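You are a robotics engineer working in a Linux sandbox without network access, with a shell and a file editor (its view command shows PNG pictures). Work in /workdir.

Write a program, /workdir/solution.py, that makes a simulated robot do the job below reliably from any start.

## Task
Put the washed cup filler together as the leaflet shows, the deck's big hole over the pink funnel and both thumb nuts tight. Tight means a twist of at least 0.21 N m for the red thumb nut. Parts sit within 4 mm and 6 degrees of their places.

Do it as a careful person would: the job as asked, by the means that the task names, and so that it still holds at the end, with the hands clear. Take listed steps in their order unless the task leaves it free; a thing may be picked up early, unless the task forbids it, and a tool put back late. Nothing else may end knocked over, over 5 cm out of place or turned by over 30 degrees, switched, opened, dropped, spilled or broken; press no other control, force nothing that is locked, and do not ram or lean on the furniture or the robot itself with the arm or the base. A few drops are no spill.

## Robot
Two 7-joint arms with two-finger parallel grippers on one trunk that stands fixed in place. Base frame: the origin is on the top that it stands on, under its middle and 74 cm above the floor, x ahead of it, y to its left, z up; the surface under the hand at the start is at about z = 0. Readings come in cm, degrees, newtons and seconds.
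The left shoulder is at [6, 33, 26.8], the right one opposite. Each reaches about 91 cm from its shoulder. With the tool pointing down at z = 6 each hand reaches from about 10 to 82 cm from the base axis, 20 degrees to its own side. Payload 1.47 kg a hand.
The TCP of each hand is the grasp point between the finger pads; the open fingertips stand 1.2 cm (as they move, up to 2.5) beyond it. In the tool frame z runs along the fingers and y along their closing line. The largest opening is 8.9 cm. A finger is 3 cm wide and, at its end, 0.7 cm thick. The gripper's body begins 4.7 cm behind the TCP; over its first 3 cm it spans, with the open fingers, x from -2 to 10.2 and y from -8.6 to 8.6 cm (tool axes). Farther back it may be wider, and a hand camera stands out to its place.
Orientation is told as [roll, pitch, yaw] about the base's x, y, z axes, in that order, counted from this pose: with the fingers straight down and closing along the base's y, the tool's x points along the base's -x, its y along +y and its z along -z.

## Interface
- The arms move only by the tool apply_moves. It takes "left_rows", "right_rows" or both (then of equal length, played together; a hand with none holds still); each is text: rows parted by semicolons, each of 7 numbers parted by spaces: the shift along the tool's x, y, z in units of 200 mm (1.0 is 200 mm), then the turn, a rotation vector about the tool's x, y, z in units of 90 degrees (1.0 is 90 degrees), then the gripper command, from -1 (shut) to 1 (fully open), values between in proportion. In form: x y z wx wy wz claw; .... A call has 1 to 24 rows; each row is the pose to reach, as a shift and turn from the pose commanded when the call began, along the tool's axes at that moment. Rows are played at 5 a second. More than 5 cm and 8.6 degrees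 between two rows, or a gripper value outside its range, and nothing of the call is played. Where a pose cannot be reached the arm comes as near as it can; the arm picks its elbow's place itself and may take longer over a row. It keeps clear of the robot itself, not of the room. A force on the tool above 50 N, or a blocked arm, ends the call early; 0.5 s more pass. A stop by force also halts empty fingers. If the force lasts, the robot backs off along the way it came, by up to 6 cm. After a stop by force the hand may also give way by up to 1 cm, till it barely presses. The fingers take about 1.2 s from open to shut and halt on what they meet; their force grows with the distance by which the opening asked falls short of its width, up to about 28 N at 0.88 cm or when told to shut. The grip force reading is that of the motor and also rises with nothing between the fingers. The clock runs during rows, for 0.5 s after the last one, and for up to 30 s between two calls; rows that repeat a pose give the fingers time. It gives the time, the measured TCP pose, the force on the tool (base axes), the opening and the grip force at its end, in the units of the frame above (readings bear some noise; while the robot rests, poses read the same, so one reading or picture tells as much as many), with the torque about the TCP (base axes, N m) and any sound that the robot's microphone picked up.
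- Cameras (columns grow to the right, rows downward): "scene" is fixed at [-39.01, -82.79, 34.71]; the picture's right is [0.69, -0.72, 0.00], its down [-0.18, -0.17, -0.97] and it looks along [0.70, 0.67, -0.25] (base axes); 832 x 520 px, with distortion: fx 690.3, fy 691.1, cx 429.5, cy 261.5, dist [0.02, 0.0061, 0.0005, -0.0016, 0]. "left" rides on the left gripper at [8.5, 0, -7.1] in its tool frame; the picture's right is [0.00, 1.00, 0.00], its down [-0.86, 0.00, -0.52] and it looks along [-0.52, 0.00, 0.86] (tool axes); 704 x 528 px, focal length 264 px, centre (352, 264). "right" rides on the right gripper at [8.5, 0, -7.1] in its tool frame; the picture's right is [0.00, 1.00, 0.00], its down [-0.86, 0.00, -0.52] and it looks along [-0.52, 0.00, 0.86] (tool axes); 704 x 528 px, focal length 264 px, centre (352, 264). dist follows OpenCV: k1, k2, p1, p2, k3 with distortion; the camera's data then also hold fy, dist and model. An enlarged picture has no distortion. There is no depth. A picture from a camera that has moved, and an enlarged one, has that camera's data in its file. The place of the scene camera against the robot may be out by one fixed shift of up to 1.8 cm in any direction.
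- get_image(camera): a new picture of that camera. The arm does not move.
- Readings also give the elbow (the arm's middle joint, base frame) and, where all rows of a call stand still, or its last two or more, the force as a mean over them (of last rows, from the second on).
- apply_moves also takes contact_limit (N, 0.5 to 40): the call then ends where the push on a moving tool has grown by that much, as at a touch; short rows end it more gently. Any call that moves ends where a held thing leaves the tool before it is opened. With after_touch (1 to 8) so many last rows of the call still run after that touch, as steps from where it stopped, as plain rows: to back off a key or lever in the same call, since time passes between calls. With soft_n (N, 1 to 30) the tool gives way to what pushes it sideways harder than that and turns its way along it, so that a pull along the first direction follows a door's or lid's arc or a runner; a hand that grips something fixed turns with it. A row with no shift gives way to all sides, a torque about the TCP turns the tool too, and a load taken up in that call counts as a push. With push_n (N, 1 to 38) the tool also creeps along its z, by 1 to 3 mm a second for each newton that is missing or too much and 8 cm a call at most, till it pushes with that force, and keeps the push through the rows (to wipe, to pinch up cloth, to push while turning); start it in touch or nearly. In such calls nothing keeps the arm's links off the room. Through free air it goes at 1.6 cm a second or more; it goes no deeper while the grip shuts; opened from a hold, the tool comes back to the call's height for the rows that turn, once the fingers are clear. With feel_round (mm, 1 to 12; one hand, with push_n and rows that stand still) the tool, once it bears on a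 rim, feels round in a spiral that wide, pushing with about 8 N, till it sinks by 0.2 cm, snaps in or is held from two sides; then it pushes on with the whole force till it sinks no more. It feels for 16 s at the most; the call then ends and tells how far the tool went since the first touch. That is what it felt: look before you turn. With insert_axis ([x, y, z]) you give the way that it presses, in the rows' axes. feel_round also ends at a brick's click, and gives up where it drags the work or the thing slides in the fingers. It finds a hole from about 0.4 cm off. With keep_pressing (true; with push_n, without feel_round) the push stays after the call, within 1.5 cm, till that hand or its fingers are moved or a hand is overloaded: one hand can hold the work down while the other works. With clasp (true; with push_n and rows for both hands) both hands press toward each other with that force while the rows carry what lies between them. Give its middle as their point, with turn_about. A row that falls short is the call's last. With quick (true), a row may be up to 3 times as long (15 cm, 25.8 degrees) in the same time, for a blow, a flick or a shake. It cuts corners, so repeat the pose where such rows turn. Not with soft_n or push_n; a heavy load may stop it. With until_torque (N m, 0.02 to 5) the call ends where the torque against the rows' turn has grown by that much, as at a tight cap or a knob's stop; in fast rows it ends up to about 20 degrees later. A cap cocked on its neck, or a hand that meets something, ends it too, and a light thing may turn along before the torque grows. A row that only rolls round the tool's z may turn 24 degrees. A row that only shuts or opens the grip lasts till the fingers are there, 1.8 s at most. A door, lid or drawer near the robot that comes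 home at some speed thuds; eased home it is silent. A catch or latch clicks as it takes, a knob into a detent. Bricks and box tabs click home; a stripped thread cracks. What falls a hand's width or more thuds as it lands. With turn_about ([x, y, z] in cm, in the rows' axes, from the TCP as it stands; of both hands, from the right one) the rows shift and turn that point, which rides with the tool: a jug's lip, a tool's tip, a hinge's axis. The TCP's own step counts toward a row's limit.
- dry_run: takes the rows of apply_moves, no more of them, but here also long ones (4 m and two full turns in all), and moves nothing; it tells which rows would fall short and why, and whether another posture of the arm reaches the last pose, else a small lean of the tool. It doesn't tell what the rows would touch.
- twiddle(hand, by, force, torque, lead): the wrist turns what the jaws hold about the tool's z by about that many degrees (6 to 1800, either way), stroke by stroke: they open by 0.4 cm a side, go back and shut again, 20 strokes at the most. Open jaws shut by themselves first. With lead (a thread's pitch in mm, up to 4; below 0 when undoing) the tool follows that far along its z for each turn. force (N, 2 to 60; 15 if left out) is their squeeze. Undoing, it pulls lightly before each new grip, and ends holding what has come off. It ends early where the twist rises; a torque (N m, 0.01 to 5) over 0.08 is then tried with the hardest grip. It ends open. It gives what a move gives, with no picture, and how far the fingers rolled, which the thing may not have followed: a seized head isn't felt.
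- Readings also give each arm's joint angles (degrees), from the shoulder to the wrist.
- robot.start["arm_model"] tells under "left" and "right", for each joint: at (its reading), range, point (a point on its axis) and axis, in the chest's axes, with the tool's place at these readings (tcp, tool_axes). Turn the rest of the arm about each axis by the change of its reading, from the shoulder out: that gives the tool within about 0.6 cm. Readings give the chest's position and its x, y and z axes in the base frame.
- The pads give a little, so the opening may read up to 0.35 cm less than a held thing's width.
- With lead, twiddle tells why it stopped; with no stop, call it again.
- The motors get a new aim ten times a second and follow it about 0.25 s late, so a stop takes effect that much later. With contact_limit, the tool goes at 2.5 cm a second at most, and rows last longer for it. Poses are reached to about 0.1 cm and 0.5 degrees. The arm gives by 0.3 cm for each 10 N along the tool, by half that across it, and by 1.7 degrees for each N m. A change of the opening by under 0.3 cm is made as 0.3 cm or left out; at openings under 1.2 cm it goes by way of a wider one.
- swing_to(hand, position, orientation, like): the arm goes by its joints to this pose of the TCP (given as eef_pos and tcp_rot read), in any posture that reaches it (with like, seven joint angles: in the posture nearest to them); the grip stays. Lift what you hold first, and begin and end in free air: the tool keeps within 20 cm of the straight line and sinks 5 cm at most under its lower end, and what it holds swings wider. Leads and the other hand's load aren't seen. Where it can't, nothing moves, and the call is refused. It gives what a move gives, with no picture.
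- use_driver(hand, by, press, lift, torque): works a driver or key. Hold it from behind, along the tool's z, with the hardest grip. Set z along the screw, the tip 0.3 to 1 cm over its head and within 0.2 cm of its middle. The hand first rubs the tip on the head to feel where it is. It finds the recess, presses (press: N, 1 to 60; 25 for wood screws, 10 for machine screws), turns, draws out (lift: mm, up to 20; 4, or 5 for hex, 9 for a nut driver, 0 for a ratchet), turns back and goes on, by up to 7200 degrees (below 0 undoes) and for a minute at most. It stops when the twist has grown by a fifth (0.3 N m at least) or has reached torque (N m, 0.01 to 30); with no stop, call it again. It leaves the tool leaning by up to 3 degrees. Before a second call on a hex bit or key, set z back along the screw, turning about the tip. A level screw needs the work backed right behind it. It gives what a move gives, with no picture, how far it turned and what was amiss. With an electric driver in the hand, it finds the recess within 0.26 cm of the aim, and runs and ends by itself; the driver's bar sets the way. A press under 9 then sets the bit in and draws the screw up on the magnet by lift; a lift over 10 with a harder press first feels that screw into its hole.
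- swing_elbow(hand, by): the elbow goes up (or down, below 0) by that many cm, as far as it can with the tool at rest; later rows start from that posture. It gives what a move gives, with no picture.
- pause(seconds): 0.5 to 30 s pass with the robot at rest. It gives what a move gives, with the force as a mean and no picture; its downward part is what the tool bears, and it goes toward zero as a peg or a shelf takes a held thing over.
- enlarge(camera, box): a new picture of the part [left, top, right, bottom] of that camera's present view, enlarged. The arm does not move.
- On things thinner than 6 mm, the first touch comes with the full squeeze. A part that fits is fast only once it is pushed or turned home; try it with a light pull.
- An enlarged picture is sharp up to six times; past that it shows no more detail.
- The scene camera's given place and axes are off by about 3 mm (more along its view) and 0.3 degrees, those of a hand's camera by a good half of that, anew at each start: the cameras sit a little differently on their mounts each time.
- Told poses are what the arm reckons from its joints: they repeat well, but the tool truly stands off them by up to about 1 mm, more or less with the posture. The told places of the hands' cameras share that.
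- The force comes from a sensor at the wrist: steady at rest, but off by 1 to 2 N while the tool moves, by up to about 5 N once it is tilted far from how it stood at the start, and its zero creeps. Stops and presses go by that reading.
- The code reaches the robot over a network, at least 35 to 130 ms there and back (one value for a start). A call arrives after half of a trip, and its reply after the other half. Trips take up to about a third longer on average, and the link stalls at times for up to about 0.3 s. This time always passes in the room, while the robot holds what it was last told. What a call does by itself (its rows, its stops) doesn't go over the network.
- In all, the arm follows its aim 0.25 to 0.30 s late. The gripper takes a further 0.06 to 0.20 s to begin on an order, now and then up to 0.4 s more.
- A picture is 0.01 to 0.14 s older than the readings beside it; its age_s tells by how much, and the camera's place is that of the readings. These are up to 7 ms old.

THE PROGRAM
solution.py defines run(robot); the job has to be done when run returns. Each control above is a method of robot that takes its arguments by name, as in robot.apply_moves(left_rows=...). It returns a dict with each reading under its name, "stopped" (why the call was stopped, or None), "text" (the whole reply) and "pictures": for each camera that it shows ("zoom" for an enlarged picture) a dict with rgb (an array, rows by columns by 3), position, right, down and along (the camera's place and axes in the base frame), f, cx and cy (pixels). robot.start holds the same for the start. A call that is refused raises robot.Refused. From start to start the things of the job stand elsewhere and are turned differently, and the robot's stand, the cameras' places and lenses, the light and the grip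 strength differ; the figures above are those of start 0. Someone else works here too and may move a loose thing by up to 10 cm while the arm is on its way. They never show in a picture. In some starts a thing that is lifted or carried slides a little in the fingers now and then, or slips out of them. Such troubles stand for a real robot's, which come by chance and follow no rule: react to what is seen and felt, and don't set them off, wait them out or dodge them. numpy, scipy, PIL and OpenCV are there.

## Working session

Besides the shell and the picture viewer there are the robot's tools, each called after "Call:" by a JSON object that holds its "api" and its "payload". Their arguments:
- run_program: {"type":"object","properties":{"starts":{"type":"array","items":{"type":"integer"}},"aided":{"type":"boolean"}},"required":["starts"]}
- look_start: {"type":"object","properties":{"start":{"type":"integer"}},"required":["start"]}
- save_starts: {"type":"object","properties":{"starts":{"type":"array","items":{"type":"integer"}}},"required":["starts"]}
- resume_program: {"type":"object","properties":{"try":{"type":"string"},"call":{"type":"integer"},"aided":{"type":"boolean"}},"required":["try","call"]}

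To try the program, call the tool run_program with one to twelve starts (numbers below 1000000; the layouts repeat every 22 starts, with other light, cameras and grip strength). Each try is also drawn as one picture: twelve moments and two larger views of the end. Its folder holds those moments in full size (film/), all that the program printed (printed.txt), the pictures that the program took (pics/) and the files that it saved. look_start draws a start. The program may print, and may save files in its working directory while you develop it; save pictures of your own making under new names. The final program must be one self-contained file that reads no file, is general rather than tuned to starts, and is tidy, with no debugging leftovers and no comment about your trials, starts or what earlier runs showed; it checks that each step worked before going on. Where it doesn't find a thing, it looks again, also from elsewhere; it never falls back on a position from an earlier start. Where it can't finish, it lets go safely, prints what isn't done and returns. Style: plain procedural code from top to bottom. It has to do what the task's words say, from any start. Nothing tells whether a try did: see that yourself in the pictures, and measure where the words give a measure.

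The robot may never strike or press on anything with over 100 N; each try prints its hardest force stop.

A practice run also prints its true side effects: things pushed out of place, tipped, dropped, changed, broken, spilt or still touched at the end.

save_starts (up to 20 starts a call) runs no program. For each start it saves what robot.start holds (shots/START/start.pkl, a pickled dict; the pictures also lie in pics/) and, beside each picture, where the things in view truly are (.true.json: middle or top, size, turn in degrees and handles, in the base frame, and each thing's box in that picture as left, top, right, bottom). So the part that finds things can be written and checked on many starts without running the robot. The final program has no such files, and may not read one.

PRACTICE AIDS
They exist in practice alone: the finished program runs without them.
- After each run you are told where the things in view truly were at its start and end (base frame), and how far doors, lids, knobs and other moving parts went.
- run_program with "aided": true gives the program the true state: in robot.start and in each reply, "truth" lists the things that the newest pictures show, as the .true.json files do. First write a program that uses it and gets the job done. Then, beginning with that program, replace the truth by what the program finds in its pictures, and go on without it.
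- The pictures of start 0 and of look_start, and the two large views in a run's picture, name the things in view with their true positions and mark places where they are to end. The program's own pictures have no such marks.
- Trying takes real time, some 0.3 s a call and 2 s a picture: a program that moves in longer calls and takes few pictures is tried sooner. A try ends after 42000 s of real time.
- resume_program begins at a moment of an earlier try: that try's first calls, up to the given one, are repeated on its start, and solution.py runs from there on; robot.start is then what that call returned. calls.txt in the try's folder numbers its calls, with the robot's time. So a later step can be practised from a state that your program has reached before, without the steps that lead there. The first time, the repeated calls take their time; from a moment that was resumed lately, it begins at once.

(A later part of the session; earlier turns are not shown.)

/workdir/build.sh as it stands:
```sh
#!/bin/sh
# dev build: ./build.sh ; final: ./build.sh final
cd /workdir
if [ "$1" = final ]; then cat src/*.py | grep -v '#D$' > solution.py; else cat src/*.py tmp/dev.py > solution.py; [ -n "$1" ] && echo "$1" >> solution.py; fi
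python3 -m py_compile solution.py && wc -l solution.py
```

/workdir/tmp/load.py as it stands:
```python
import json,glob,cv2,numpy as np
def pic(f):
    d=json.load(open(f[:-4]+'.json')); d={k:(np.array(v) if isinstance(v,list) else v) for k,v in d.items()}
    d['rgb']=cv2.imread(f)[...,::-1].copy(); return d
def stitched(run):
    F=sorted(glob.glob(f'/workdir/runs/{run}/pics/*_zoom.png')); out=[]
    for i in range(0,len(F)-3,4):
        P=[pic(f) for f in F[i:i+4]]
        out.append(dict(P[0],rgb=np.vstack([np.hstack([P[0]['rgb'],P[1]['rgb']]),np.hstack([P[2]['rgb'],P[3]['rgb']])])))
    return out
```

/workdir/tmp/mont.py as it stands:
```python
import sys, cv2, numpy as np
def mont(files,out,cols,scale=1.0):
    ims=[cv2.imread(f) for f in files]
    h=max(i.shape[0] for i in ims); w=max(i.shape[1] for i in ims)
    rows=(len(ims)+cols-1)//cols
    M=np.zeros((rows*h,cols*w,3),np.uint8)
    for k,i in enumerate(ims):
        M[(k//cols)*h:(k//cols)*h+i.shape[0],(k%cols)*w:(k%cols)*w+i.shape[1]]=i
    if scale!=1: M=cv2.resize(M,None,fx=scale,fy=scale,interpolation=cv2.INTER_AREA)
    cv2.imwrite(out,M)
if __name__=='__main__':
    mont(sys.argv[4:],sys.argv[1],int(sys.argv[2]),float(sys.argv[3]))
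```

```bash
cd /workdir; cat src/50_plan.py
```

```text
# ---------------------------------------------------------------- choosing how to hold a part

GRIPS = {  # width, opening on the way there, height of the fingertips on the part, distance from its axis
    'funnel': (5.3, 7.2, 3.5, 0), 'leg': (1.8, 3.4, 9.2, 0), 'deck': (1.94, 4.0, 0.85, 0),
    'cup wheel': (3.0, 4.8, 1.02, 0), 'tube': (4.2, 5.8, 1.2, 0), 'cover wheel': (2.8, 4.6, 1.02, 0),
    'bridge': (5.6, 7.2, 0.2, 0), 'nut': (2.8, 4.4, 0.45, 0), 'hopper': (0.75, 2.4, 8.45, 4.93)}
LOOSENING = 0.75
YAWS = np.arange(0, 360, 10)
LEANS = (0, -10, 10, -18, 18, -26, 26)
STEEP_LEANS = [side * lean for lean in (20, 28, 36, 45, 54, 126, 135, 144) for side in (-1, 1)]
WRIST_HEIGHT = 24.7


def has_fallen(part):
    return tilt_of(part['pose']) > 40


def underside(part):
    return rims(part)[:, 2].min()


def grasp_pose(kind, yaw, lean):
    """The tool's pose in the part's frame."""
    width, _, height, outward = GRIPS[kind]
    pads = standing(0, 0, height + 0.5 + 1.4 * abs(math.sin(math.radians(lean))), yaw) @ shift(0, outward, 0)
    return pads @ spin(0, lean, 0) @ DOWN @ shift(0, 0, 0.5 - fingertip(width))


def tool_at(part, grasp):
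    """The tool's pose for that grasp, raised where the fingertips would meet what the part rests on."""
    pose, tip = part['pose'] @ grasp, fingertip(GRIPS[part['kind']][0])
    lowest = moved(pose, np.array([[-1.5, 0, tip], [1.5, 0, tip]]))[:, 2].min()
    return raised(pose, max(0, underside(part) + 0.15 - lowest))


def turn_on_seat(part, yaw, lean):
    """How the part is turned on its seat. One that stands on its head is first laid on its side."""
    if tilt_of(part['pose']) > 140:
        return spin(0, 0, yaw) @ resting(part['kind'], -90 * np.sign(lean), 0)
    return spin(0, 0, yaw)


def obstacle_points(part):
    """Points on all other parts, on the robot's own feet, and under the deck, where the hand can't come down."""
    points = [moved(thing['pose'], OUTLINES[thing['kind']]) for thing in other_parts(part)]
    for x, y in state['shoulder'].values():
        points += [circle(x, y, z, radius, 1.5)[:, :3] for z, radius in ((1.5, 7), (6, 6), (11, 6), (16, 6), (21, 8))]
    for deck in [thing for thing in assembly() if thing['kind'] == 'deck']:
        points += [moved(raised(deck['pose'], -depth), OUTLINES['deck']) for depth in (4, 8)]
    return np.vstack(points + [circle(0, 0, z, 7.5, 1.5)[:, :3] for z in (3, 7, 10.5)])


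def clearance(hand, pose, boxes, obstacles):
    """The least room that the gripper, the wrist and the forearm have at the pose."""
    local = moved(inverse(pose), obstacles)
    local = local[(abs(local[:, :2]) < 14).all(1) & (local[:, 2] < 7)][:, None]
    outside = np.maximum(0, np.maximum(boxes[:, 0] * [1, 1, 0] - [0, 0, 30] - local, local - boxes[:, 1]))
    wrist, shoulder = moved(pose, np.array([0, 0, -WRIST_HEIGHT])), np.array([*state['shoulder'][hand], 60])
    forearm = wrist + np.array([0, 0.15, 0.3])[:, None] * (shoulder - wrist)
    return min(np.linalg.norm(outside, axis=2).min(initial=9), np.linalg.norm(obstacles[:, None] - forearm, axis=2).min() - 5)


def pose_cost(hand, pose, width, obstacles, floor):
    """How awkward it is to bring the gripper, at that opening, down to the pose."""
    distance, _, winding = bearing(hand, pose)
    reach = distance - WRIST_HEIGHT * np.dot(pose[:2, 2], pose[:2, 3] - state['shoulder'][hand]) / distance
    if not (35 < winding < 325 and 17 < reach < 71 and tilt_of(pose) > 122 and abs(pose[2, 1]) < 0.45):
        return np.inf
    boxes = gripper_boxes(width)
    body = np.vstack([boxes[4:, 1], np.c_[boxes[4:, 0, 0], boxes[4:, 1, 1:]], [(6, 6, -WRIST_HEIGHT), (-6, 6, -WRIST_HEIGHT)]])
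    corners = moved(pose, np.vstack([body, body * [1, -1, 1]]))
    room = min(clearance(hand, pose, boxes, obstacles), corners[:, 2].min() - floor - 1)
    cells = np.clip(np.rint(corners[:, :2] - TABLE_CELLS[0, 0, :2]).astype(int), 0, np.array(state['harmless'].shape) - 1)
    unknown = ~state['harmless'][tuple(cells.T)] & (corners[:, 2] < 20)
    from_other_arm = bearing(other_hand(hand), pose)[0]
    return (30 * (room < 0.05) + 4 * max(0, 1.5 - room) ** 2 + 0.3 * max(0, 3.5 - room) + 0.15 * unknown.sum()
            + 25 * abs(pose[2, 1]) + (max(0, abs(winding - 180) - 100) / 30) ** 2 + (max(0, reach - 52) / 10) ** 2
            + (max(0, 23 - reach) / 3) ** 2 + (max(0, 22 - from_other_arm) / 5) ** 2)


def grasp_costs(part, seat, hand, lean, obstacles):
    """The cost of each way to move the part: by the hand's yaw on it, and by the hand's yaw on the seat."""
    kind = part['kind']
    width, opening, _, _ = GRIPS[kind]
    starts = [tool_at(part, grasp_pose(kind, yaw, lean)) for yaw in YAWS]
    ends = [seat @ turn_on_seat(part, yaw, lean) @ grasp_pose(kind, 0, lean) for yaw in YAWS]
    taking = np.array([pose_cost(hand, pose, opening, obstacles, underside(part)) for pose in starts])
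    putting = np.array([pose_cost(hand, pose, width + LOOSENING, obstacles, seat[2, 3]) for pose in ends])
    first, last = (np.array([bearing(hand, pose)[2] for pose in poses]) for poses in (starts, ends))
    for tried_hand, winding in part['tried']:
        taking += (hand == tried_hand) * (2 + 6 * (abs(first - winding) < 30))
    winding = abs(first[:, None] - present_winding(hand)) + 2 * abs(last - first[:, None])
    costs = taking[:, None] + putting + winding / 400 + min(abs(lean), 30) / 10 + 0.5 * state['parked'][hand]
    costs[(YAWS - YAWS[:, None]) % PERIODS.get(kind, 10) != 0] = np.inf
    if kind == 'bridge':
        costs[YAWS % 180 != 0] = np.inf
    return costs


def carrying_height(grasp):
    return SAFE_HEIGHT + max(grasp[2, 3], 2.5)


def lift_off(part):
    return np.ptp(rims(part)[:, 2]) + 1.5


def choose_grasp(part, seat, leans):
    """The handiest hand and grasp that reach, with the part's turn on its seat. None if there is no way."""
    holds, obstacles = [(hand, lean) for hand in HANDS for lean in leans], obstacle_points(part)
    costs = np.array([grasp_costs(part, seat, *hold, obstacles) for hold in holds])
    for _ in range(40):
        if costs.min() > 30:
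            break
        hold, first, last = np.unravel_index(costs.argmin(), costs.shape)
        hand, lean = holds[hold]
        start = tool_at(part, grasp_pose(part['kind'], YAWS[first], lean))
        grasp, turn = inverse(part['pose']) @ start, turn_on_seat(part, YAWS[last], lean) @ spin(0, 0, -YAWS[first])
        end, height = seat @ turn @ grasp, carrying_height(grasp) + 0.5
        clear_way_for(hand)
        taking = [(start, TRAVEL_HEIGHT), (raised(start, lift_off(part)), 0)]
        if in_reach(hand, taking + [(raised(end, height - end[2, 3]), height), (end, 0)]):
            note('grasp', hand, 'cost %.1f' % costs.min(), 'lean', lean, 'pick', np.round(bearing(hand, start)), round(tilt_of(start)), 'put', np.round(bearing(hand, end)), round(tilt_of(end)), 'yaw', YAWS[last], 'j3', reading(hand, 'joint angles')[2])  #D
            return hand, grasp, turn
        if in_reach(hand, taking):
            costs[hold][:, abs(wrapped(YAWS - YAWS[last])) < 25] = np.inf
        else:
            costs[hold][abs(wrapped(YAWS - YAWS[first])) < 25] = np.inf
        costs[[other != hand for other, _ in holds]] += 0.3
    note('no way for', part['kind'], 'cost %.1f' % costs.min())  #D
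    return None


def free_spots(view, part):
    """A few handy places on the table at which the view shows room for the part, best first."""
    cells = TABLE_CELLS.reshape(-1, 3)
    smooth = pixel_values(edge_distances(view).min(0), project(view, cells)[0]) > 3
    free = bare_table(view).ravel() & smooth
    for thing in state['parts']:
        under = np.linalg.norm(cells[:, :2] - middle_of(thing)[:2], axis=1) < BOUNDS[thing['kind']][1, 0] + 1
        free[under] = thing is part and underside(part) < 0.3
    room = cv2.distanceTransform(np.uint8(free).reshape(TABLE_CELLS.shape[:2]), cv2.DIST_L2, 5).ravel()
    awkward = sum(abs(np.linalg.norm(cells[:, :2] - state['shoulder'][hand], axis=1) - 40) for hand in HANDS)
    merit = np.where(room > BOUNDS[part['kind']][1, 0] + 2.5, np.minimum(room, 11) - 0.08 * awkward, -np.inf)
    merit[(cells[:, 0] < 12) | (np.linalg.norm(cells[:, :2] - middle_of(part)[:2], axis=1) < 5)] = -np.inf
    spots = []
    while len(spots) < 4 and merit.max() > -np.inf:
        spots.append(cells[merit.argmax()])
        merit[np.linalg.norm(cells - spots[-1], axis=1) < 12] = -np.inf
    note('   spots', spots)  #D
    return [standing(*spot, yaw_of(part['pose'])) for spot in spots]
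```

```bash
cd /workdir; cat src/60_job.py; cat tmp/dev.py
```

```text
# ---------------------------------------------------------------- taking a part and setting it down

def recheck_near(hand, spot):
    """Looks whether the things near the spot are still where they were seen. Returns whether they are."""
    view, unchanged = look(hand), True
    for part in [the('frame'), *loose_parts()]:
        points, eye = moved(part['pose'], FILLINGS[part['kind']]), view['camera'][:3, 3]
        covered = np.any([hidden(thing, points, eye) for thing in other_parts(part)], 0)
        if math.dist(middle_of(part)[:2], spot) < 25 and in_sight(view, points).all() and covered.mean() < 0.3:
            enough = GOOD_FIT - 0.2 * part['seated']
            found, score = refit([view], part, 0.8)
            if score < enough + 0.1:
                found, score = refit([look_at(hand, part)], part, 0.8)
                note('   recheck', part['kind'], np.round(part['pose'][:2, 3], 1), 'fit %.2f' % score)  #D
            if score < enough:
                lose(part)
                unchanged = False
            elif not part['seated']:
                part['pose'] = found['pose']
    return unchanged


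def holding(hand):
    return state['opening'][hand] == 0 and reading(hand, 'grip_width') > 0.3


def take(part, hand, grasp, home):
    """Grips the part. Home is where it is to be set down, should it not go to its place."""
    kind = part['kind']
    width, opening, height, _ = GRIPS[kind]
    hover = shift(0, 0, BOUNDS[kind][1, 2] - height + 2)
    if has_fallen(part):
        hover = shift(*-5 * (part['pose'] @ grasp)[:3, 2])
    state['opening'][hand] = opening
    over = above(hand, hover @ part['pose'] @ grasp, TRAVEL_HEIGHT)
    travel(hand, over, over[2, 3])
    if not recheck_near(hand, middle_of(part)[:2]):
        raise Trouble('something near the %s has been moved' % kind)
    part['tried'].append((hand, bearing(hand, part['pose'] @ grasp)[2]))
    move(hand, hover @ part['pose'] @ grasp)
    found, score = refit([look_at(hand, part, 1.0)], part, 1.0)
    note('   before grasp', np.round(found['pose'][:3, 3], 2), 'moved', np.round(gap(found['pose'], part['pose']), 2), 'fit %.2f' % score)  #D
    if score < GOOD_FIT:
        lose(part)
        raise Trouble('the %s is no longer where it was seen' % kind)
    part['pose'] = found['pose']
    goal = part['pose'] @ grasp
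    move(hand, between(hover @ goal, goal, 1 / np.linalg.norm(hover[:3, 3])), 1.0)
    if feel(hand, goal, 0.5):
        if gap(tool_pose(hand), goal)[0] > 0.5:
            raise Trouble('the hand did not get down to the %s' % kind)
        move(hand, raised(state['aim'][hand], 0.2))
    held = inverse(tool_pose(hand)) @ part['pose']
    set_opening(hand, 0)
    note('   width', reading(hand, 'grip_width'), reading(hand, 'grip_force'), reading(hand, 'force'))  #D
    if abs(reading(hand, 'grip_width') - width) > 0.5:
        set_opening(hand, opening)
        lose(part)
        raise Trouble('the fingers missed the %s' % kind)
    state['load'] = dict(hand=hand, part=part, held=held, taken=held, home=part['pose'] if home is None else home)


def lift(hand, part):
    start = state['aim'][hand]
    stopped = feel(hand, raised(start, 2.4), 0.6, 14)
    if stopped:
        if 'left the tool' not in stopped:
            let_go(hand, part['kind'])
        raise Trouble('the %s did not come up with the hand' % part['kind'])
    move(hand, raised(start, lift_off(part)), 2.5)


def held_part():
    """The part in the fingers, with its pose brought up to date."""
    load = state['load']
    load['part']['pose'] = tool_pose(load['hand']) @ load['held']
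    return load['part']


def measure_in_hand(view):
    """Measures how the part lies in the fingers. Returns whether it could be made out."""
    part = held_part()
    pads = view['tool'] @ shift(0, 0, fingertip(view['width']) - 0.7)
    turn = 6 if part['kind'] in PERIODS else 1
    motion, score = fit([view], [part], pads, [0, 0.15, 0.3, 1, 0, turn], other_parts(part))
    distance = gap(motion @ pads, pads)[0]
    if score < GOOD_FIT + 0.2 or distance > 0.17 or is_wide(part['kind']) or part['stray']:
        motion, score = fit([view], [part], pads, [0.6, 0.15, 0.6, 1, 6, turn], other_parts(part))
    if score < GOOD_FIT + 0.15:
        wider = fit([view], [part], pads, [1.2, 0.2, 1.8, 2, 25, 2 * turn], other_parts(part))
        motion, score = max((motion, score), wider, key=lambda result: result[1])
    d = inverse(pads) @ motion @ pads; note('   in hand', np.round(d[:3, 3], 2), np.round(rotation_vector(d), 1), 'fit %.2f' % score, reading(state['load']['hand'], 'grip_width'))  #D
    if score > GOOD_FIT - 0.1:
        part['pose'] = motion @ part['pose']
        state['load']['held'] = inverse(view['tool']) @ part['pose']
    return score > GOOD_FIT - 0.1


def rise(hand):
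    start = state['aim'][hand]
    follow(hand, line(start, raised(start, 3), 1) + line(raised(start, 3), above(hand, raised(start, 6), TRAVEL_HEIGHT)))


def let_go(hand, kind):
    set_opening(hand, max(state['opening'][hand], GRIPS[kind][0] + LOOSENING))
    state['load'] = None
    rise(hand)


def set_down():
    """Sets the held part down at its home."""
    load = state['load']
    hand, height = load['hand'], carrying_height(inverse(load['held']))
    travel(hand, above(hand, load['home'] @ inverse(load['held']), height), height)
    measure_in_hand(look_at(hand, held_part()))
    goal = load['home'] @ inverse(load['held'])
    if not feel(hand, raised(goal, 0.8), 0.5):
        feel(hand, raised(goal, -0.6), 0.1, 3)
    part = held_part()
    note('   set down', np.round(part['pose'][:3, 3], 2), round(tilt_of(part['pose']), 1), reading(hand, 'force'))  #D
    if gap(part['pose'], load['home'])[0] < 0.7 and tilt_of(load['home']) < 3:
        part['pose'] = load['home']
    else:
        lose(part)
    let_go(hand, part['kind'])


def rearrange(part):
    """Stands the part up at a free and handy spot, or else moves one of its neighbours out of the way."""
    lookout = lookouts_over(middle_of(part)[:2])[0]
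    view = look_from(*lookout)
    nearest = sorted(loose_parts(), key=lambda other: math.dist(middle_of(other), middle_of(part)))
    for thing in nearest[:4]:
        for spot in free_spots(view, thing):
            way = choose_grasp(thing, spot, STEEP_LEANS if has_fallen(thing) else LEANS)
            if way:
                hand, grasp, turn = way
                ready(hand)
                take(thing, hand, grasp, spot @ turn)
                lift(hand, thing)
                set_down()
                thing['tried'], part['tried'] = [], []
                return
    raise Trouble('no way was found to take the %s' % part['kind'])


# ---------------------------------------------------------------- putting a part in its place

STEPS = [  # the part, the part that its place is measured from, its place there, and the height at which it engages
    ('funnel', 'frame', standing(*RING, 7.0), 2.4),
    *[('leg', 'frame', standing(*pin, 1.0), 1.8) for pin in PINS],
    ('deck', 'frame', standing(0, 0, 12.52), 7.2),
    ('cup wheel', 'frame', standing(0, 0, 13.14), 6.55),
    *[('tube', 'cup wheel', standing(*cup, 0), 0.8) for cup in CUPS],
    ('cover wheel', 'cup wheel', standing(0, 0, 2.17), 4.4),
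    ('bridge', 'frame', standing(5.2, 0, 17.5), 2.2),
    *[('nut', 'frame', standing(*rod, 18.5), 1.2) for rod in RODS],
    ('hopper', 'frame', standing(5.2, 0, 16.3), 2.2)]
LET_GO_HEIGHTS = {'tube': 0.65, 'nut': 0.55}
NUT_TORQUE = 0.3


def present_seat():
    """The place of the part whose turn it is. The cover is turned like the cup wheel, but runs on the frame's rod."""
    kind, base, place, _ = STEPS[state['step']]
    seat = the(base)['pose'] @ place
    if kind == 'cover wheel':
        seat[:2, 3] = the('frame')['pose'][:2, 3]
    return seat


def locate_assembly(hand):
    """Measures anew where the frame stands, and where the wheels on it are and how far they are turned."""
    view, found = look_at(hand, the('frame'), 1.0), False
    for turning in (True, False):
        group = [part for part in assembly() if (part['kind'] in TURNING) == turning]
        if group:
            axes, others = the('frame')['pose'], other_parts(*group)
            if found:
                motion, score = fine_fit([view], group, axes, [0.1, 0.1, 0, 0, 0, 1], others, (0.25, 0.15, 0.08))
            else:
                motion, score = fit([view], group, axes, [0.6, 0.6, 0, 0, 0, 6 if turning else 2], others)
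            note('   assembly', turning, np.round((motion @ group[0]['pose'])[:2, 3], 2), round(yaw_of(motion @ group[0]['pose']), 2), 'fit %.2f' % score)  #D
            if score > GOOD_FIT - 0.1:
                slide = np.eye(4) if found else shift(*(motion @ axes - axes)[:3, 3])
                for part in assembly():
                    part['pose'] = (motion if (part['kind'] in TURNING) == turning else slide) @ part['pose']
                found = True
    if not found:
        lose(the('frame'))
        raise Trouble('the frame is not where it was seen')


def check_hold(view):
    """Makes sure that the part still lies in the fingers well enough to be put in its place."""
    load = state['load']
    kind = load['part']['kind']
    if not measure_in_hand(view):
        raise Trouble('the %s is not in the fingers as it was taken' % kind)
    pads = shift(0, 0, 2)
    distance, angle = gap(load['held'] @ inverse(load['taken']) @ pads, pads)
    if distance > 1.2 or angle > 10 or kind == 'nut' and (distance > 0.45 or angle > 3.5):
        raise Trouble('the %s has slid in the fingers' % kind)


def carry_over(seat):
    """Carries the part to where both it and the assembly can be seen, and measures the two."""
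    hand, held = state['load']['hand'], state['load']['held']
    height = carrying_height(inverse(held))
    over = above(hand, seat @ inverse(held), height)
    if is_wide(held_part()['kind']):
        sides = [over @ shift(0, side, 0) for side in (-17, 17)]
        sides.sort(key=lambda pose: abs(bearing(hand, pose)[0] - 40) + 100 * (abs(bearing(hand, pose)[2] - 180) > 150))
        over = next((pose for pose in sides if in_reach(hand, [(pose, height), (over, height)])), over)
    travel(hand, over, height)
    check_hold(look_at(hand, held_part()))
    locate_assembly(hand)


def press_home(hand, goal):
    """Lowers the tool to the goal, giving way to pushes from the side. Returns how far above the goal it ends."""
    at_rest = np.array(reading(hand, 'force'))
    for _ in range(10):
        start, before = state['aim'][hand], tool_pose(hand)[2, 3]
        give = 0.02 * np.clip(reading(hand, 'force') - at_rest, -6, 6)
        goal, start = (shift(*give[:2], 0) @ pose for pose in (goal, start))
        stopped = play(hand, [start] + line(start, raised(goal, -0.2), 0.25), contact_limit=6)
        left = tool_pose(hand)[2, 3] - goal[2, 3]
        stuck = before - tool_pose(hand)[2, 3] < 0.05 and np.hypot(*give[:2]) < 0.025
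        if not stopped or left < 0.2 or stuck or 'left the tool' in stopped:
            break
    note('   pressed, left %.2f' % left, reading(hand, 'force'), reading(hand, 'wrist_torque'))  #D
    return left


def feel_round(hand, goal):
    """Lets the held part feel for its place on what it bears on. Returns how far above the goal the tool ends."""
    down = [float(value) for value in -state['aim'][hand][2, :3]]
    command('apply_moves', **rows_for(hand, [state['aim'][hand]] * 2), push_n=8, feel_round=5, insert_axis=down)
    state['aim'][hand] = tool_pose(hand)
    note('   felt round, left %.2f' % (tool_pose(hand)[2, 3] - goal[2, 3]), state['readings']['stopped'], state['readings'].get('the %s tool went since the first touch' % hand), reading(hand, 'force'))  #D
    return tool_pose(hand)[2, 3] - goal[2, 3]


def put(hand, turn):
    """Puts the held part in its place."""
    kind, _, _, entry = STEPS[state['step']]
    carry_over(present_seat() @ turn)
    seat = present_seat() @ turn
    travel(hand, raised(seat, SAFE_HEIGHT - seat[2, 3]) @ inverse(state['load']['held']), SAFE_HEIGHT)
    for aside in ((0, 0, 0), (0, 0, 0), (0.12, 0, 2), (-0.12, 0, -2), (0, 0.12, 0), (0, -0.12, 0)):
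        seat = present_seat() @ turn
        move(hand, raised(seat, entry + 1.0) @ inverse(state['load']['held']), 2)
        view = look_at(hand, held_part(), 0.8 if is_wide(kind) else 2.0)
        check_hold(view)
        if not is_wide(kind):
            motion, score = fine_fit([view], assembly(), seat, [0.1, 0.1, 0, 0, 0, 0], [held_part()], (0.2, 0.12, 0.08))
            note('   local', np.round(motion[:3, 3], 2), 'fit %.2f' % score)  #D
            show([view], displaced(motion, assembly()), [held_part()], score)  #D
            if score < GOOD_FIT - 0.15:
                locate_assembly(hand)
            seat = present_seat() @ turn if score < GOOD_FIT - 0.15 else motion @ seat
        goal = seat @ standing(*aside[:2], 0, aside[2]) @ inverse(state['load']['held'])
        goal = shift(*MISS.pop(state['step'], (0, 0)), 0) @ goal  #D
        move(hand, raised(goal, entry + 0.6), 0.5)
        goal = raised(goal, LET_GO_HEIGHTS.get(kind, 0))
        left = press_home(hand, goal)
        if left > 0.3 and holding(hand):
            left = feel_round(hand, goal)
        if not holding(hand):
            raise Trouble('the %s slipped out of the fingers' % kind)
        if left <= 0.3:
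            return
        stopped = feel(hand, raised(state['aim'][hand], max(0.5, entry + 0.8 - left)), 0.3, 18)
        if stopped and 'force' in stopped:
            return
    raise Trouble('the %s does not go into its place' % kind)


def twiddle(hand, by, **options):
    """Turns the held nut along its thread. Returns why that ended early, if it did."""
    reply = command('twiddle', hand=hand, by=by, force=15, lead=math.copysign(1.0, by), **options)
    note('   twiddle', reply['stopped'], reply['fingers rolled'], reply['strokes'], reading(hand, 'eef_pos'), reading(hand, 'tcp_rot'), reading(hand, 'grip_width'), reply['text'][-330:].replace('\n', ' | '))  #D
    state['aim'][hand], state['opening'][hand] = tool_pose(hand), reading(hand, 'grip_width')
    return reply['stopped']


def tighten(hand):
    """Screws the held nut down. Returns whether it came tight."""
    return any('rose to the torque' in (twiddle(hand, 1800, torque=NUT_TORQUE) or '') for _ in range(6))


def unscrew(hand):
    any(twiddle(hand, -1800, torque=3 * NUT_TORQUE) for _ in range(6))
    set_opening(hand, 0)


def sits(hand, part, seat):
    """Looks whether the part that has been let go sits in its place."""
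    part['pose'] = seat
    turn = 5 if part['kind'] in PERIODS else 0
    motion, score = fit([look_at(hand, part)], [part], seat, [0.15, 0.15, 0.7, 2, 2, turn], other_parts(part))
    distance, angle = gap(motion @ seat, seat)
    d = inverse(seat) @ motion @ seat; note('   check', np.round(d[:3, 3], 2), np.round(rotation_vector(d), 1), 'fit %.2f' % score)  #D
    if DOUBT.get(state['step']): DOUBT[state['step']] -= 1; return False  #D
    return score > GOOD_FIT and distance < 0.38 and angle < 4.5


def check_seated(hand, part, turn):
    """Makes sure that the part sits in its place, with a second look from another side where there is doubt."""
    if sits(hand, part, present_seat() @ turn):
        return
    distance, direction, winding = bearing(hand, state['aim'][hand])
    height = max(state['aim'][hand][2, 3], 30)
    travel(hand, about_shoulder(hand, min(distance, 58), direction, height, winding + math.copysign(70, 180 - winding)), height)
    locate_assembly(hand)
    if not sits(hand, part, present_seat() @ turn):
        lose(part)
        raise Trouble('the %s does not sit in its place' % part['kind'])


# ---------------------------------------------------------------- the job

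def ready(hand):
    if not state['calibrated'][hand]:
        calibrate(hand)
        raise_elbow(hand)


def next_part(kind):
    """The loose part of that kind that is to go in next: first one that is in the way, last one that gave trouble."""
    survey()
    if missing('frame') or state['frame lost']:
        raise Trouble('the frame was not found')
    if not loose_parts(kind):
        raise Trouble('the %s was not found' % kind)
    frame = middle_of(the('frame'))[:2]
    return max(loose_parts(kind), key=lambda part: (math.dist(middle_of(part)[:2], frame) < 11, -len(part['tried']),
                                                    min(bearing(hand, part['pose'])[0] for hand in HANDS)))


def do_step():
    kind = STEPS[state['step']][0]
    note('==', state['step'], kind, 'time', round(state['readings']['time']), 'calls', state['calls']); keep_state()  #D
    for _ in range(5):
        part = next_part(kind)
        way = not has_fallen(part) and choose_grasp(part, present_seat(), [0] if kind == 'nut' else LEANS)
        if way:
            break
        rearrange(part)
    else:
        raise Trouble('no way was found to take the %s to its place' % kind)
    hand, grasp, turn = way
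    ready(hand)
    take(part, hand, grasp, None)
    if kind == 'nut' and gap(part['pose'], present_seat())[0] < 0.8:
        unscrew(hand)
    lift(hand, part)
    if inject(hand, kind, present_seat() @ turn): pass  #D
    put(hand, turn)
    tight = kind != 'nut' or tighten(hand)
    let_go(hand, kind)
    check_seated(hand, part, turn)
    if not tight:
        raise Trouble('the nut did not come tight')
    part['seated'] = True


def recover():
    """Frees the hands and brings them up."""
    command('pause', seconds=1.0)
    if state['load'] and holding(state['load']['hand']):
        set_down()
    elif state['load']:
        lose(held_part())
        state['load'] = None
    for hand in HANDS:
        if state['aim'][hand][2, 3] < TRAVEL_HEIGHT - 1:
            rise(hand)


def withdraw():
    """Lets go of anything still held, on whatever lies below it, and takes both hands out of the way."""
    if state['load']:
        hand = state['load']['hand']
        feel(hand, raised(state['aim'][hand], -underside(held_part())), 0.5, 4)
        let_go(hand, held_part()['kind'])
    for hand in HANDS:
        park(hand)


def begin(robot):
    start = robot.start
    state.update({'robot': robot, 'readings': start, 'parts': [], 'load': None, 'step': 0, 'surveys': 0,
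                  'lost at': None, 'frame lost': False, 'harmless': np.zeros(TABLE_CELLS.shape[:2], bool)})
    for name in ('aim', 'opening', 'shoulder', 'mount', 'f', 'camera error', 'calibrated', 'parked'):
        state[name] = {}
    if resumed(robot): return  #D
    state['calls'] = 0  #D
    for hand in HANDS:
        state['aim'][hand] = tool_pose(hand)
        state['opening'][hand] = FULL_OPENING
        state['shoulder'][hand] = np.array(start['arm_model'][hand]['point'][0][:2])
        state['mount'][hand] = inverse(tool_pose(hand)) @ camera_pose(start['pictures'][hand])
        state['f'][hand] = start['pictures'][hand]['f']
        state['camera error'][hand] = np.eye(4)
        state['calibrated'][hand] = state['parked'][hand] = False


def run(robot):
    begin(robot)
    failures = 0
    while state['step'] < len(STEPS) and failures < 8:
        try:
            if failures:
                recover()
            do_step()
            state['step'], failures = state['step'] + 1, 0
            if state['step'] == STOP_AT: return  #D
        except Trouble as trouble:
            note('TROUBLE', trouble)  #D
            print('Step %d: %s.' % (state['step'] + 1, trouble))
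            failures += 1
    if state['step'] < len(STEPS):
        print('Not done. Still to be fitted: %s.' % ', '.join(step[0] for step in STEPS[state['step']:]))
    for action in (recover, withdraw) if failures else (withdraw,):
        try:
            action()
        except Trouble as trouble:
            print('While taking the hands away, %s.' % trouble)


# ---- development only
import time as _time, pickle as _pickle, base64 as _b64
RESUME = None
_log = open('log.txt', 'w')
_shown = [0]
def note(*words):
    print(*words, file=_log, flush=True)
def show(views, parts, others, score, prior=None):
    for view in views:
        if view['f'] < 300 and score > 0.7: continue
        im = np.ascontiguousarray(view['rgb'][..., ::-1])
        if len(parts) == 1 and prior:
            with open('v%03d.pkl' % _shown[0], 'wb') as f:
                _pickle.dump(dict(jpg=cv2.imencode('.jpg', im, [1, 93])[1], kind=parts[0]['kind'], pose=parts[0]['pose'], prior=prior[0]['pose'], others=others,
                                  **{k: view[k] for k in ('f', 'centre', 'width', 'told', 'camera', 'tool')}), f)
        e = group_edges(view, parts, others)
        if len(e) > 10:
            ok = edge_planes(view, e, np.eye(4), 0.06)[0]
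            for u, k in zip(project(view, e[:, :3])[0] - .5, ok):
                cv2.circle(im, (int(u[0] * 8), int(u[1] * 8)), 8, (0, 255, 255) if k else (255, 0, 255), -1, cv2.LINE_AA, 3)
        cv2.putText(im, '%d %s %.2f' % (_shown[0], parts[0]['kind'], score), (5, 20), 0, .7, (255, 255, 0), 2)
        cv2.imwrite('v%03d.jpg' % _shown[0], im, [1, 80])
        _log.write('[v%d]' % _shown[0]); _shown[0] += 1
INJECT, MISS, DOUBT, STOP_AT = {}, {}, {}, None
def inject(hand, kind, seat):
    plan = INJECT.pop(state['step'], None)
    if plan:
        share, tilt, moving = plan
        held = state['load']['held']; height = carrying_height(inverse(held))
        up, across, down = route(hand, state['aim'][hand], above(hand, seat @ inverse(held), height), present_winding(hand), height)
        k = int(len(across) * share)
        follow(hand, up + across[:k])
        if tilt: move(hand, state['aim'][hand] @ spin(0, tilt, 0))
        state['opening'][hand] = GRIPS[kind][0] + 2
        play(hand, (across[k:k + 3] if moving and not tilt else []) or [state['aim'][hand]])
        set_opening(hand, 0)
        note('INJECTED', plan, reading(hand, 'eef_pos'))
        raise Trouble('injected drop')
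def keep_state():
    with open('state%d.pkl' % state['calls'], 'wb') as f:
        _pickle.dump({k: ({a: b for a, b in v.items() if a != 'pictures'} if k == 'readings' else v) for k, v in state.items() if k != 'robot'}, f)
def resumed(robot):
    if RESUME:
        state.update(_pickle.loads(_b64.b64decode(RESUME)))
    return bool(RESUME)
np.set_printoptions(suppress=True, linewidth=200)
```

```bash
cd /workdir; ls runs; ls start0/pics; cat tmp/sum.sh; cat resume.sh; cat tmp/off.py; nproc; free -g
```

```text
002_start0
003_start0
004_start0
005_start0
006_start8
007_start0
008_start8
009_start0
010_start0
010_start3
010_start6
011_start0
013_start0
014_start1
014_start10
015_start0
016_start0
016_start3
016_start4
016_start6
017_start0
017_start1
017_start2
017_start6
017_start7
017_start8
018_start7
019_start7
020_start7
021_start7
000_left.json
000_left.png
000_right.json
000_right.png
000_scene.json
000_scene.png
#!/bin/sh
# troubles of a run, with the lines before them
for d in /workdir/runs/$1_start*; do echo "#### $d"; grep -v "likely\|dry run:" $d/log.txt | grep -B${2:-3} "TROUBLE" | cut -c1-${3:-200}; done
#!/bin/sh
# ./resume.sh runs/NNN_startS CALL
cd /workdir; ./build.sh; echo "RESUME = '$(base64 -w0 $1/state$2.pkl)'" >> solution.py
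import sys,time,pickle; sys.path.insert(0,'/workdir/tmp')
for f in ('00_head','10_shapes','20_edges','30_vision','35_search'): exec(open(f'/workdir/src/{f}.py').read())
from load import *
np.set_printoptions(precision=2,suppress=True,linewidth=200)
NAMES={'filler frame':'frame','filler funnel':'funnel','filler leg':'leg','filler deck':'deck','cup wheel':'cup wheel','portion tube':'tube','cover wheel':'cover wheel','hopper bridge':'bridge','filler hopper':'hopper','red thumb nut':'nut'}
def true_pose(t):
    k=NAMES[t['name']]; p=standing(*t['centre'][:2],t['foot_top_z'][0],t['yaw']+90)
    return k,(p@shift(-1.6,0,0) if k=='frame' else p)
def truths(s):
    T={}
    for q in (s%22,s%22+22,s%22+44):
        for f in glob.glob(f'/workdir/shots/{q}/pics/*.true.json'):
            for t in json.load(open(f))['things']: T[(t['name'],tuple(t['centre']))]=t
    return [true_pose(t) for t in T.values()]
M=shift(8.55,0,-7.05); M[:3,:3]=np.array([[0,1,0],[-.8557,0,-.5175],[-.5175,0,.8557]]).T
state.update({'camera error':{h:np.eye(4) for h in HANDS},'mount':{h:M for h in HANDS}})
def draw(view,parts,others=(),col=(0,255,255)):
    im=np.ascontiguousarray(view['rgb'][...,::-1])
    for p in parts:
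        e=seen_edges(view,p,[o for o in others if o is not p])
        for u in project(view,moved(p['pose'],e[:,:3]))[0]-.5: cv2.circle(im,(int(u[0]*8),int(u[1]*8)),6,col,-1,cv2.LINE_AA,3)
    return im
2
               total        used        free      shared  buff/cache   available
Mem:               3           0           2           0           0           3
Swap:              0           0           0
```

View /workdir/start0/pics/000_scene.png

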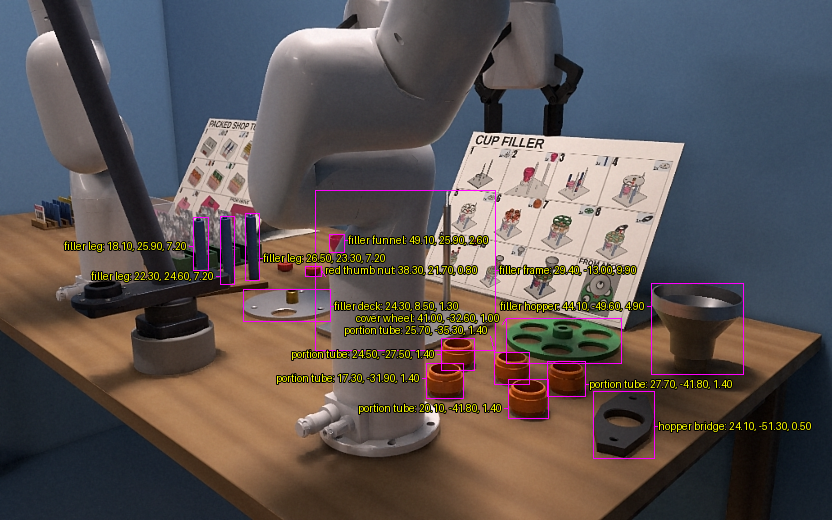

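```bash
cd /workdir; ls runs/021_start7 | head -20; ls runs/021_start7 | wc -l; du -sh runs; df -h /workdir | tail -1; grep -v "hope\|dry run" runs/021_start7/log.txt | head -90 | cut -c1-190
```

```text
calls.txt
film
film.png
log.txt
pics
printed.txt
solution.py
state1332.pkl
state2217.pkl
state3084.pkl
state3955.pkl
state399.pkl
state427.pkl
state454.pkl
state4829.pkl
v000.jpg
v000.pkl
v001.jpg
v001.pkl
v002.jpg
13080
3.7G	runs
/dev/vda        252G  5.3G   76G   7% /
== 14 nut time 528 calls 399
grasp right cost 4.4 lean 0 pick [ 45.  56. 126.] 180 put [22. -0. 90.] 180 yaw 270 j3 -4.8
[v0]   before grasp [30.91  3.81  0.  ] moved [0.03 0.  ] fit 0.91
   width 2.81 27.4 [0.5, -0.6, 0.7]
[v1]   in hand [ 0.    0.   -0.02] [ 0.1 -0.   0. ] fit 0.94 2.81
[v2]   assembly True [ 27.86 -33.28] 0.46 fit 0.90
   assembly False [ 27.86 -33.12] 0.51 fit 0.76
[v3]   in hand [0.   0.03 0.02] [ 0.  0. -0.] fit 0.91 2.81
   local [0.03 0.01 0.  ] fit 0.89
[v4]   stopped: stopped in row 7 (right hand): the force on the tool changed by as much as was asked; the commanded  [0.7, -0.5, 0.6] [27.79, -33.03, 22.03]
   pressed, left 0.07 [0.7, -0.5, 0.6] [0.12, 0.09, 0.01]
   twiddle None 1120.0 7 [27.79, -32.98, 21.64] [-0.3, 0.4, 50.1] 4.21 0.53, 0.54] | right_wrist_torque: [0.05, 0.08, 0.0] | right_grip_width: 4.21 | right_grip_force: 0.0 | right_joint angl
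   twiddle None 950.0 6 [27.8, -32.98, 21.29] [-0.2, -0.1, -0.4] 4.21 1, -0.75, 0.8] | right_wrist_torque: [0.1, 0.12, 0.0] | right_grip_width: 4.21 | right_grip_force: 0.2 | right_joint ang
   twiddle the twist at the wrist rose to the torque asked for 87.0 3 [27.81, -32.99, 21.25] [0.1, 0.5, 137.2] 4.16 grip_width: 4.16 | right_grip_force: 0.0 | right_joint angles: [-6.2, -55.
[v5]   check [-0.03  0.07  0.15] [-0.3 -0.1 -0. ] fit 0.88
[v6]   assembly True [ 27.87 -33.25] 0.5 fit 0.85
   assembly False [ 27.84 -33.07] 0.35 fit 0.85
[v7]   check [-0.01  0.12  0.2 ] [ 0.2 -0.1 -0. ] fit 0.95
TROUBLE the nut does not sit in its place
== 14 nut time 713 calls 427
[v8][v9][v10][v11][v12][v13][v14][v15][v16][v17][v18][v19][v20][v21][v22][v23][v24][v25][v26][v27]   stray nut [ 19.58 -37.76   2.  ] tilt 86.9 fit 0.82 False
   stray nut [ 17.28 -35.98   2.05] tilt 82.8 fit 0.78 False
   stray nut [ 21.92 -33.5   14.24] tilt 79.4 fit 0.43 False
   stray nut [ 26.17 -35.33  13.55] tilt 16.6 fit 0.33 False
   stray nut [ 25.08 -35.22  14.68] tilt 90.1 fit 0.00 False
   spots [array([34., -4.,  0.]), array([22., -8.,  0.]), array([ 41., -14.,   0.]), array([43.,  4.,  0.])]
no way for nut cost 43.7
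no way for nut cost 44.0
no way for nut cost 43.7
no way for nut cost 43.6
   spots [array([34., -4.,  0.]), array([22., -8.,  0.]), array([ 41., -14.,   0.]), array([43.,  4.,  0.])]
grasp right cost 0.2 lean 0 pick [ 52. -42. 248.] 180 put [ 36.  43. 243.] 180 yaw 160 j3 -9.7
[v28]   before grasp [ 49.39 -69.41  -0.  ] moved [0.06 0.  ] fit 0.69
   width 0.68 27.6 [1.3, -0.9, 0.9]
   heard thud 743.2
   stopped: stopped in row 7 (right hand): the held thing left the tool; the commanded pose is now the measured  [1.1, -1.0, 1.2] [49.24, -57.02, 32.88]
TROUBLE the right arm did not get where it was sent (stopped in row 7 (right hand): the held thing left the tool; the commanded pose is now the measured one)
   heard thud, thud, thud 744.8
== 14 nut time 745 calls 454
[v29][v30][v31][v32][v33][v34][v35][v36][v37][v38][v39][v40][v41][v42][v43][v44][v45][v46][v47][v48]   stray hopper [ 61.31 -48.03   2.74] tilt 72.8 fit 0.41 False
   stray hopper [ 64.75 -35.71   2.33] tilt 67.1 fit 0.27 False
   stray hopper [ 60.99 -34.58   5.01] tilt 82.2 fit 0.24 False
   stray hopper [ 67.16 -52.61   2.62] tilt 69.5 fit 0.20 False
   stray hopper [ 59.81 -52.99   1.25] tilt 23.4 fit 0.20 False
[v49][v50][v51][v52][v53][v54][v55][v56][v57][v58][v59][v60][v61][v62][v63][v64][v65][v66][v67][v68]   stray hopper [ 60.91 -36.97   3.75] tilt 82.6 fit 0.58 False
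   stray hopper [ 60.85 -46.07   1.06] tilt 78.2 fit 0.35 False
   stray hopper [ 56.81 -39.95   2.13] tilt 7.7 fit 0.34 False
   stray hopper [ 60.47 -48.65   5.44] tilt 72.5 fit 0.32 False
   stray hopper [ 68.37 -54.84   2.21] tilt 72.5 fit 0.16 False
[v69][v70][v71][v72][v73][v74][v75][v76][v77][v78][v79][v80][v81][v82][v83][v84][v85][v86][v87][v88]   stray hopper [ 62.76 -40.34   3.03] tilt 69.5 fit 0.37 False
   stray hopper [ 63.01 -46.37   0.76] tilt 66.8 fit 0.37 False
   stray hopper [ 62.75 -32.58   1.47] tilt 66.8 fit 0.35 False
   stray hopper [ 55.86 -51.62   0.66] tilt 1.1 fit 0.18 False
   stray hopper [ 54.72 -46.28  -2.75] tilt 50.6 fit 0.16 False
[v89][v90][v91][v92][v93][v94][v95][v96][v97][v98][v99][v100][v101][v102][v103][v104][v105][v106][v107][v108]   stray hopper [ 69.99 -61.6    1.6 ] tilt 67.2 fit 0.45 False
   stray hopper [33.42 21.47  3.69] tilt 74.9 fit 0.39 False
   stray hopper [ 61.82 -49.02   3.26] tilt 67.2 fit 0.27 False
   stray hopper [ 63.24 -54.8   -0.73] tilt 68.1 fit 0.23 False
   stray hopper [ 32.9  -33.93  12.82] tilt 13.4 fit 0.23 True
[v109][v110][v111][v112][v113][v114][v115][v116][v117][v118][v119][v120][v121][v122][v123][v124][v125][v126][v127][v128]   stray hopper [38.25 28.68  2.17] tilt 65.0 fit 0.47 False
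   stray hopper [36.03 22.36 -0.19] tilt 63.2 fit 0.37 False
   stray hopper [63.95 37.04  1.61] tilt 68.1 fit 0.33 False
   stray hopper [31.43 28.41  3.32] tilt 65.3 fit 0.30 False
   stray hopper [25.22 23.05 -2.57] tilt 9.2 fit 0.22 False
[v129][v130][v131][v132][v133][v134][v135][v136][v137][v138][v139][v140][v141][v142][v143][v144][v145][v146][v147][v148]   stray hopper [ 67.13 -25.48   2.53] tilt 69.6 fit 0.55 False
   stray hopper [24.54 31.65  5.44] tilt 81.8 fit 0.53 False
   stray hopper [ 59.15 -19.37   2.32] tilt 69.7 fit 0.51 False
   stray hopper [25.17 23.76  1.09] tilt 76.1 fit 0.41 False
   stray hopper [26.16 21.16  0.26] tilt 11.4 fit 0.26 False
[v149][v150][v151][v152][v153][v154][v155][v156][v157][v158][v159][v160][v161][v162][v163][v164][v165][v166][v167][v168]   stray hopper [ 50.69 -48.96  -0.58] tilt 65.5 fit 0.39 False
   stray hopper [ 61.43 -31.1    1.63] tilt 68.5 fit 0.24 False
   stray hopper [ 61.04 -42.6    2.08] tilt 68.7 fit 0.21 False
   stray hopper [ 59.22 -24.33   0.01] tilt 1.5 fit 0.18 False
   stray hopper [ 63.67 -16.17   2.11] tilt 62.5 fit 0.17 False
[v169][v170][v171][v172][v173][v174][v175][v176][v177][v178][v179][v180][v181][v182][v183][v184][v185][v186][v187][v188]   stray hopper [ 31.7  -38.77  14.34] tilt 8.2 fit 0.27 False
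   stray hopper [ 11.15 -38.49  -3.38] tilt 17.1 fit 0.27 False
   stray hopper [ 29.63 -52.28   1.94] tilt 68.7 fit 0.25 False
   stray hopper [ 34.45 -46.49  14.66] tilt 65.9 fit 0.22 False
   stray hopper [ 39.45 -37.03   2.3 ] tilt 61.5 fit 0.15 False
[v189][v190][v191][v192][v193][v194][v195][v196][v197][v198][v199][v200][v201][v202][v203][v204][v205][v206][v207][v208]   stray hopper [ 60.43 -50.93   2.37] tilt 65.2 fit 0.46 False
   stray hopper [ 69.39 -35.88   1.88] tilt 71.0 fit 0.35 False
   stray hopper [ 61.5  -36.66   2.43] tilt 68.0 fit 0.30 False
   stray hopper [ 59.88 -23.85   2.56] tilt 15.7 fit 0.25 False
   stray hopper [ 47.46 -30.05   1.62] tilt 68.1 fit 0.24 False
[v209][v210][v211][v212][v213][v214][v215][v216][v217][v218][v219][v220][v221][v222][v223][v224][v225][v226][v227][v228]   stray hopper [36.97 24.73  0.35] tilt 71.2 fit 0.54 False
   stray hopper [37.42 30.63  1.52] tilt 71.1 fit 0.52 False
   stray hopper [34.91 34.71  4.05] tilt 70.0 fit 0.41 False
   stray hopper [31.64 24.01  2.34] tilt 66.4 fit 0.32 False
   stray hopper [30.97 32.9   0.79] tilt 14.1 fit 0.24 False
[v229][v230][v231][v232][v233][v234][v235][v236][v237][v238][v239][v240][v241][v242][v243][v244][v245][v246][v247][v248]   stray hopper [35.72 27.05  4.15] tilt 68.7 fit 0.45 False
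```

```bash
cd /workdir/runs/021_start7; python3 /workdir/tmp/mont.py /workdir/tmp/m.png 4 0.45 v0{08..19}.jpg; head -12 printed.txt | cut -c1-200
```

```text
Step 15: the nut does not sit in its place.
Step 15: the right arm did not get where it was sent (stopped in row 7 (right hand): the held thing left the tool; the commanded pose is now the measured one).
Step 15: no way was found to take the nut to its place.
Step 15: no way was found to take the nut to its place.
Step 15: no way was found to take the nut to its place.
Step 15: no way was found to take the nut to its place.
Step 15: no way was found to take the nut to its place.
Step 15: no way was found to take the nut to its place.
Not done. Still to be fitted: nut, nut, hopper.
```

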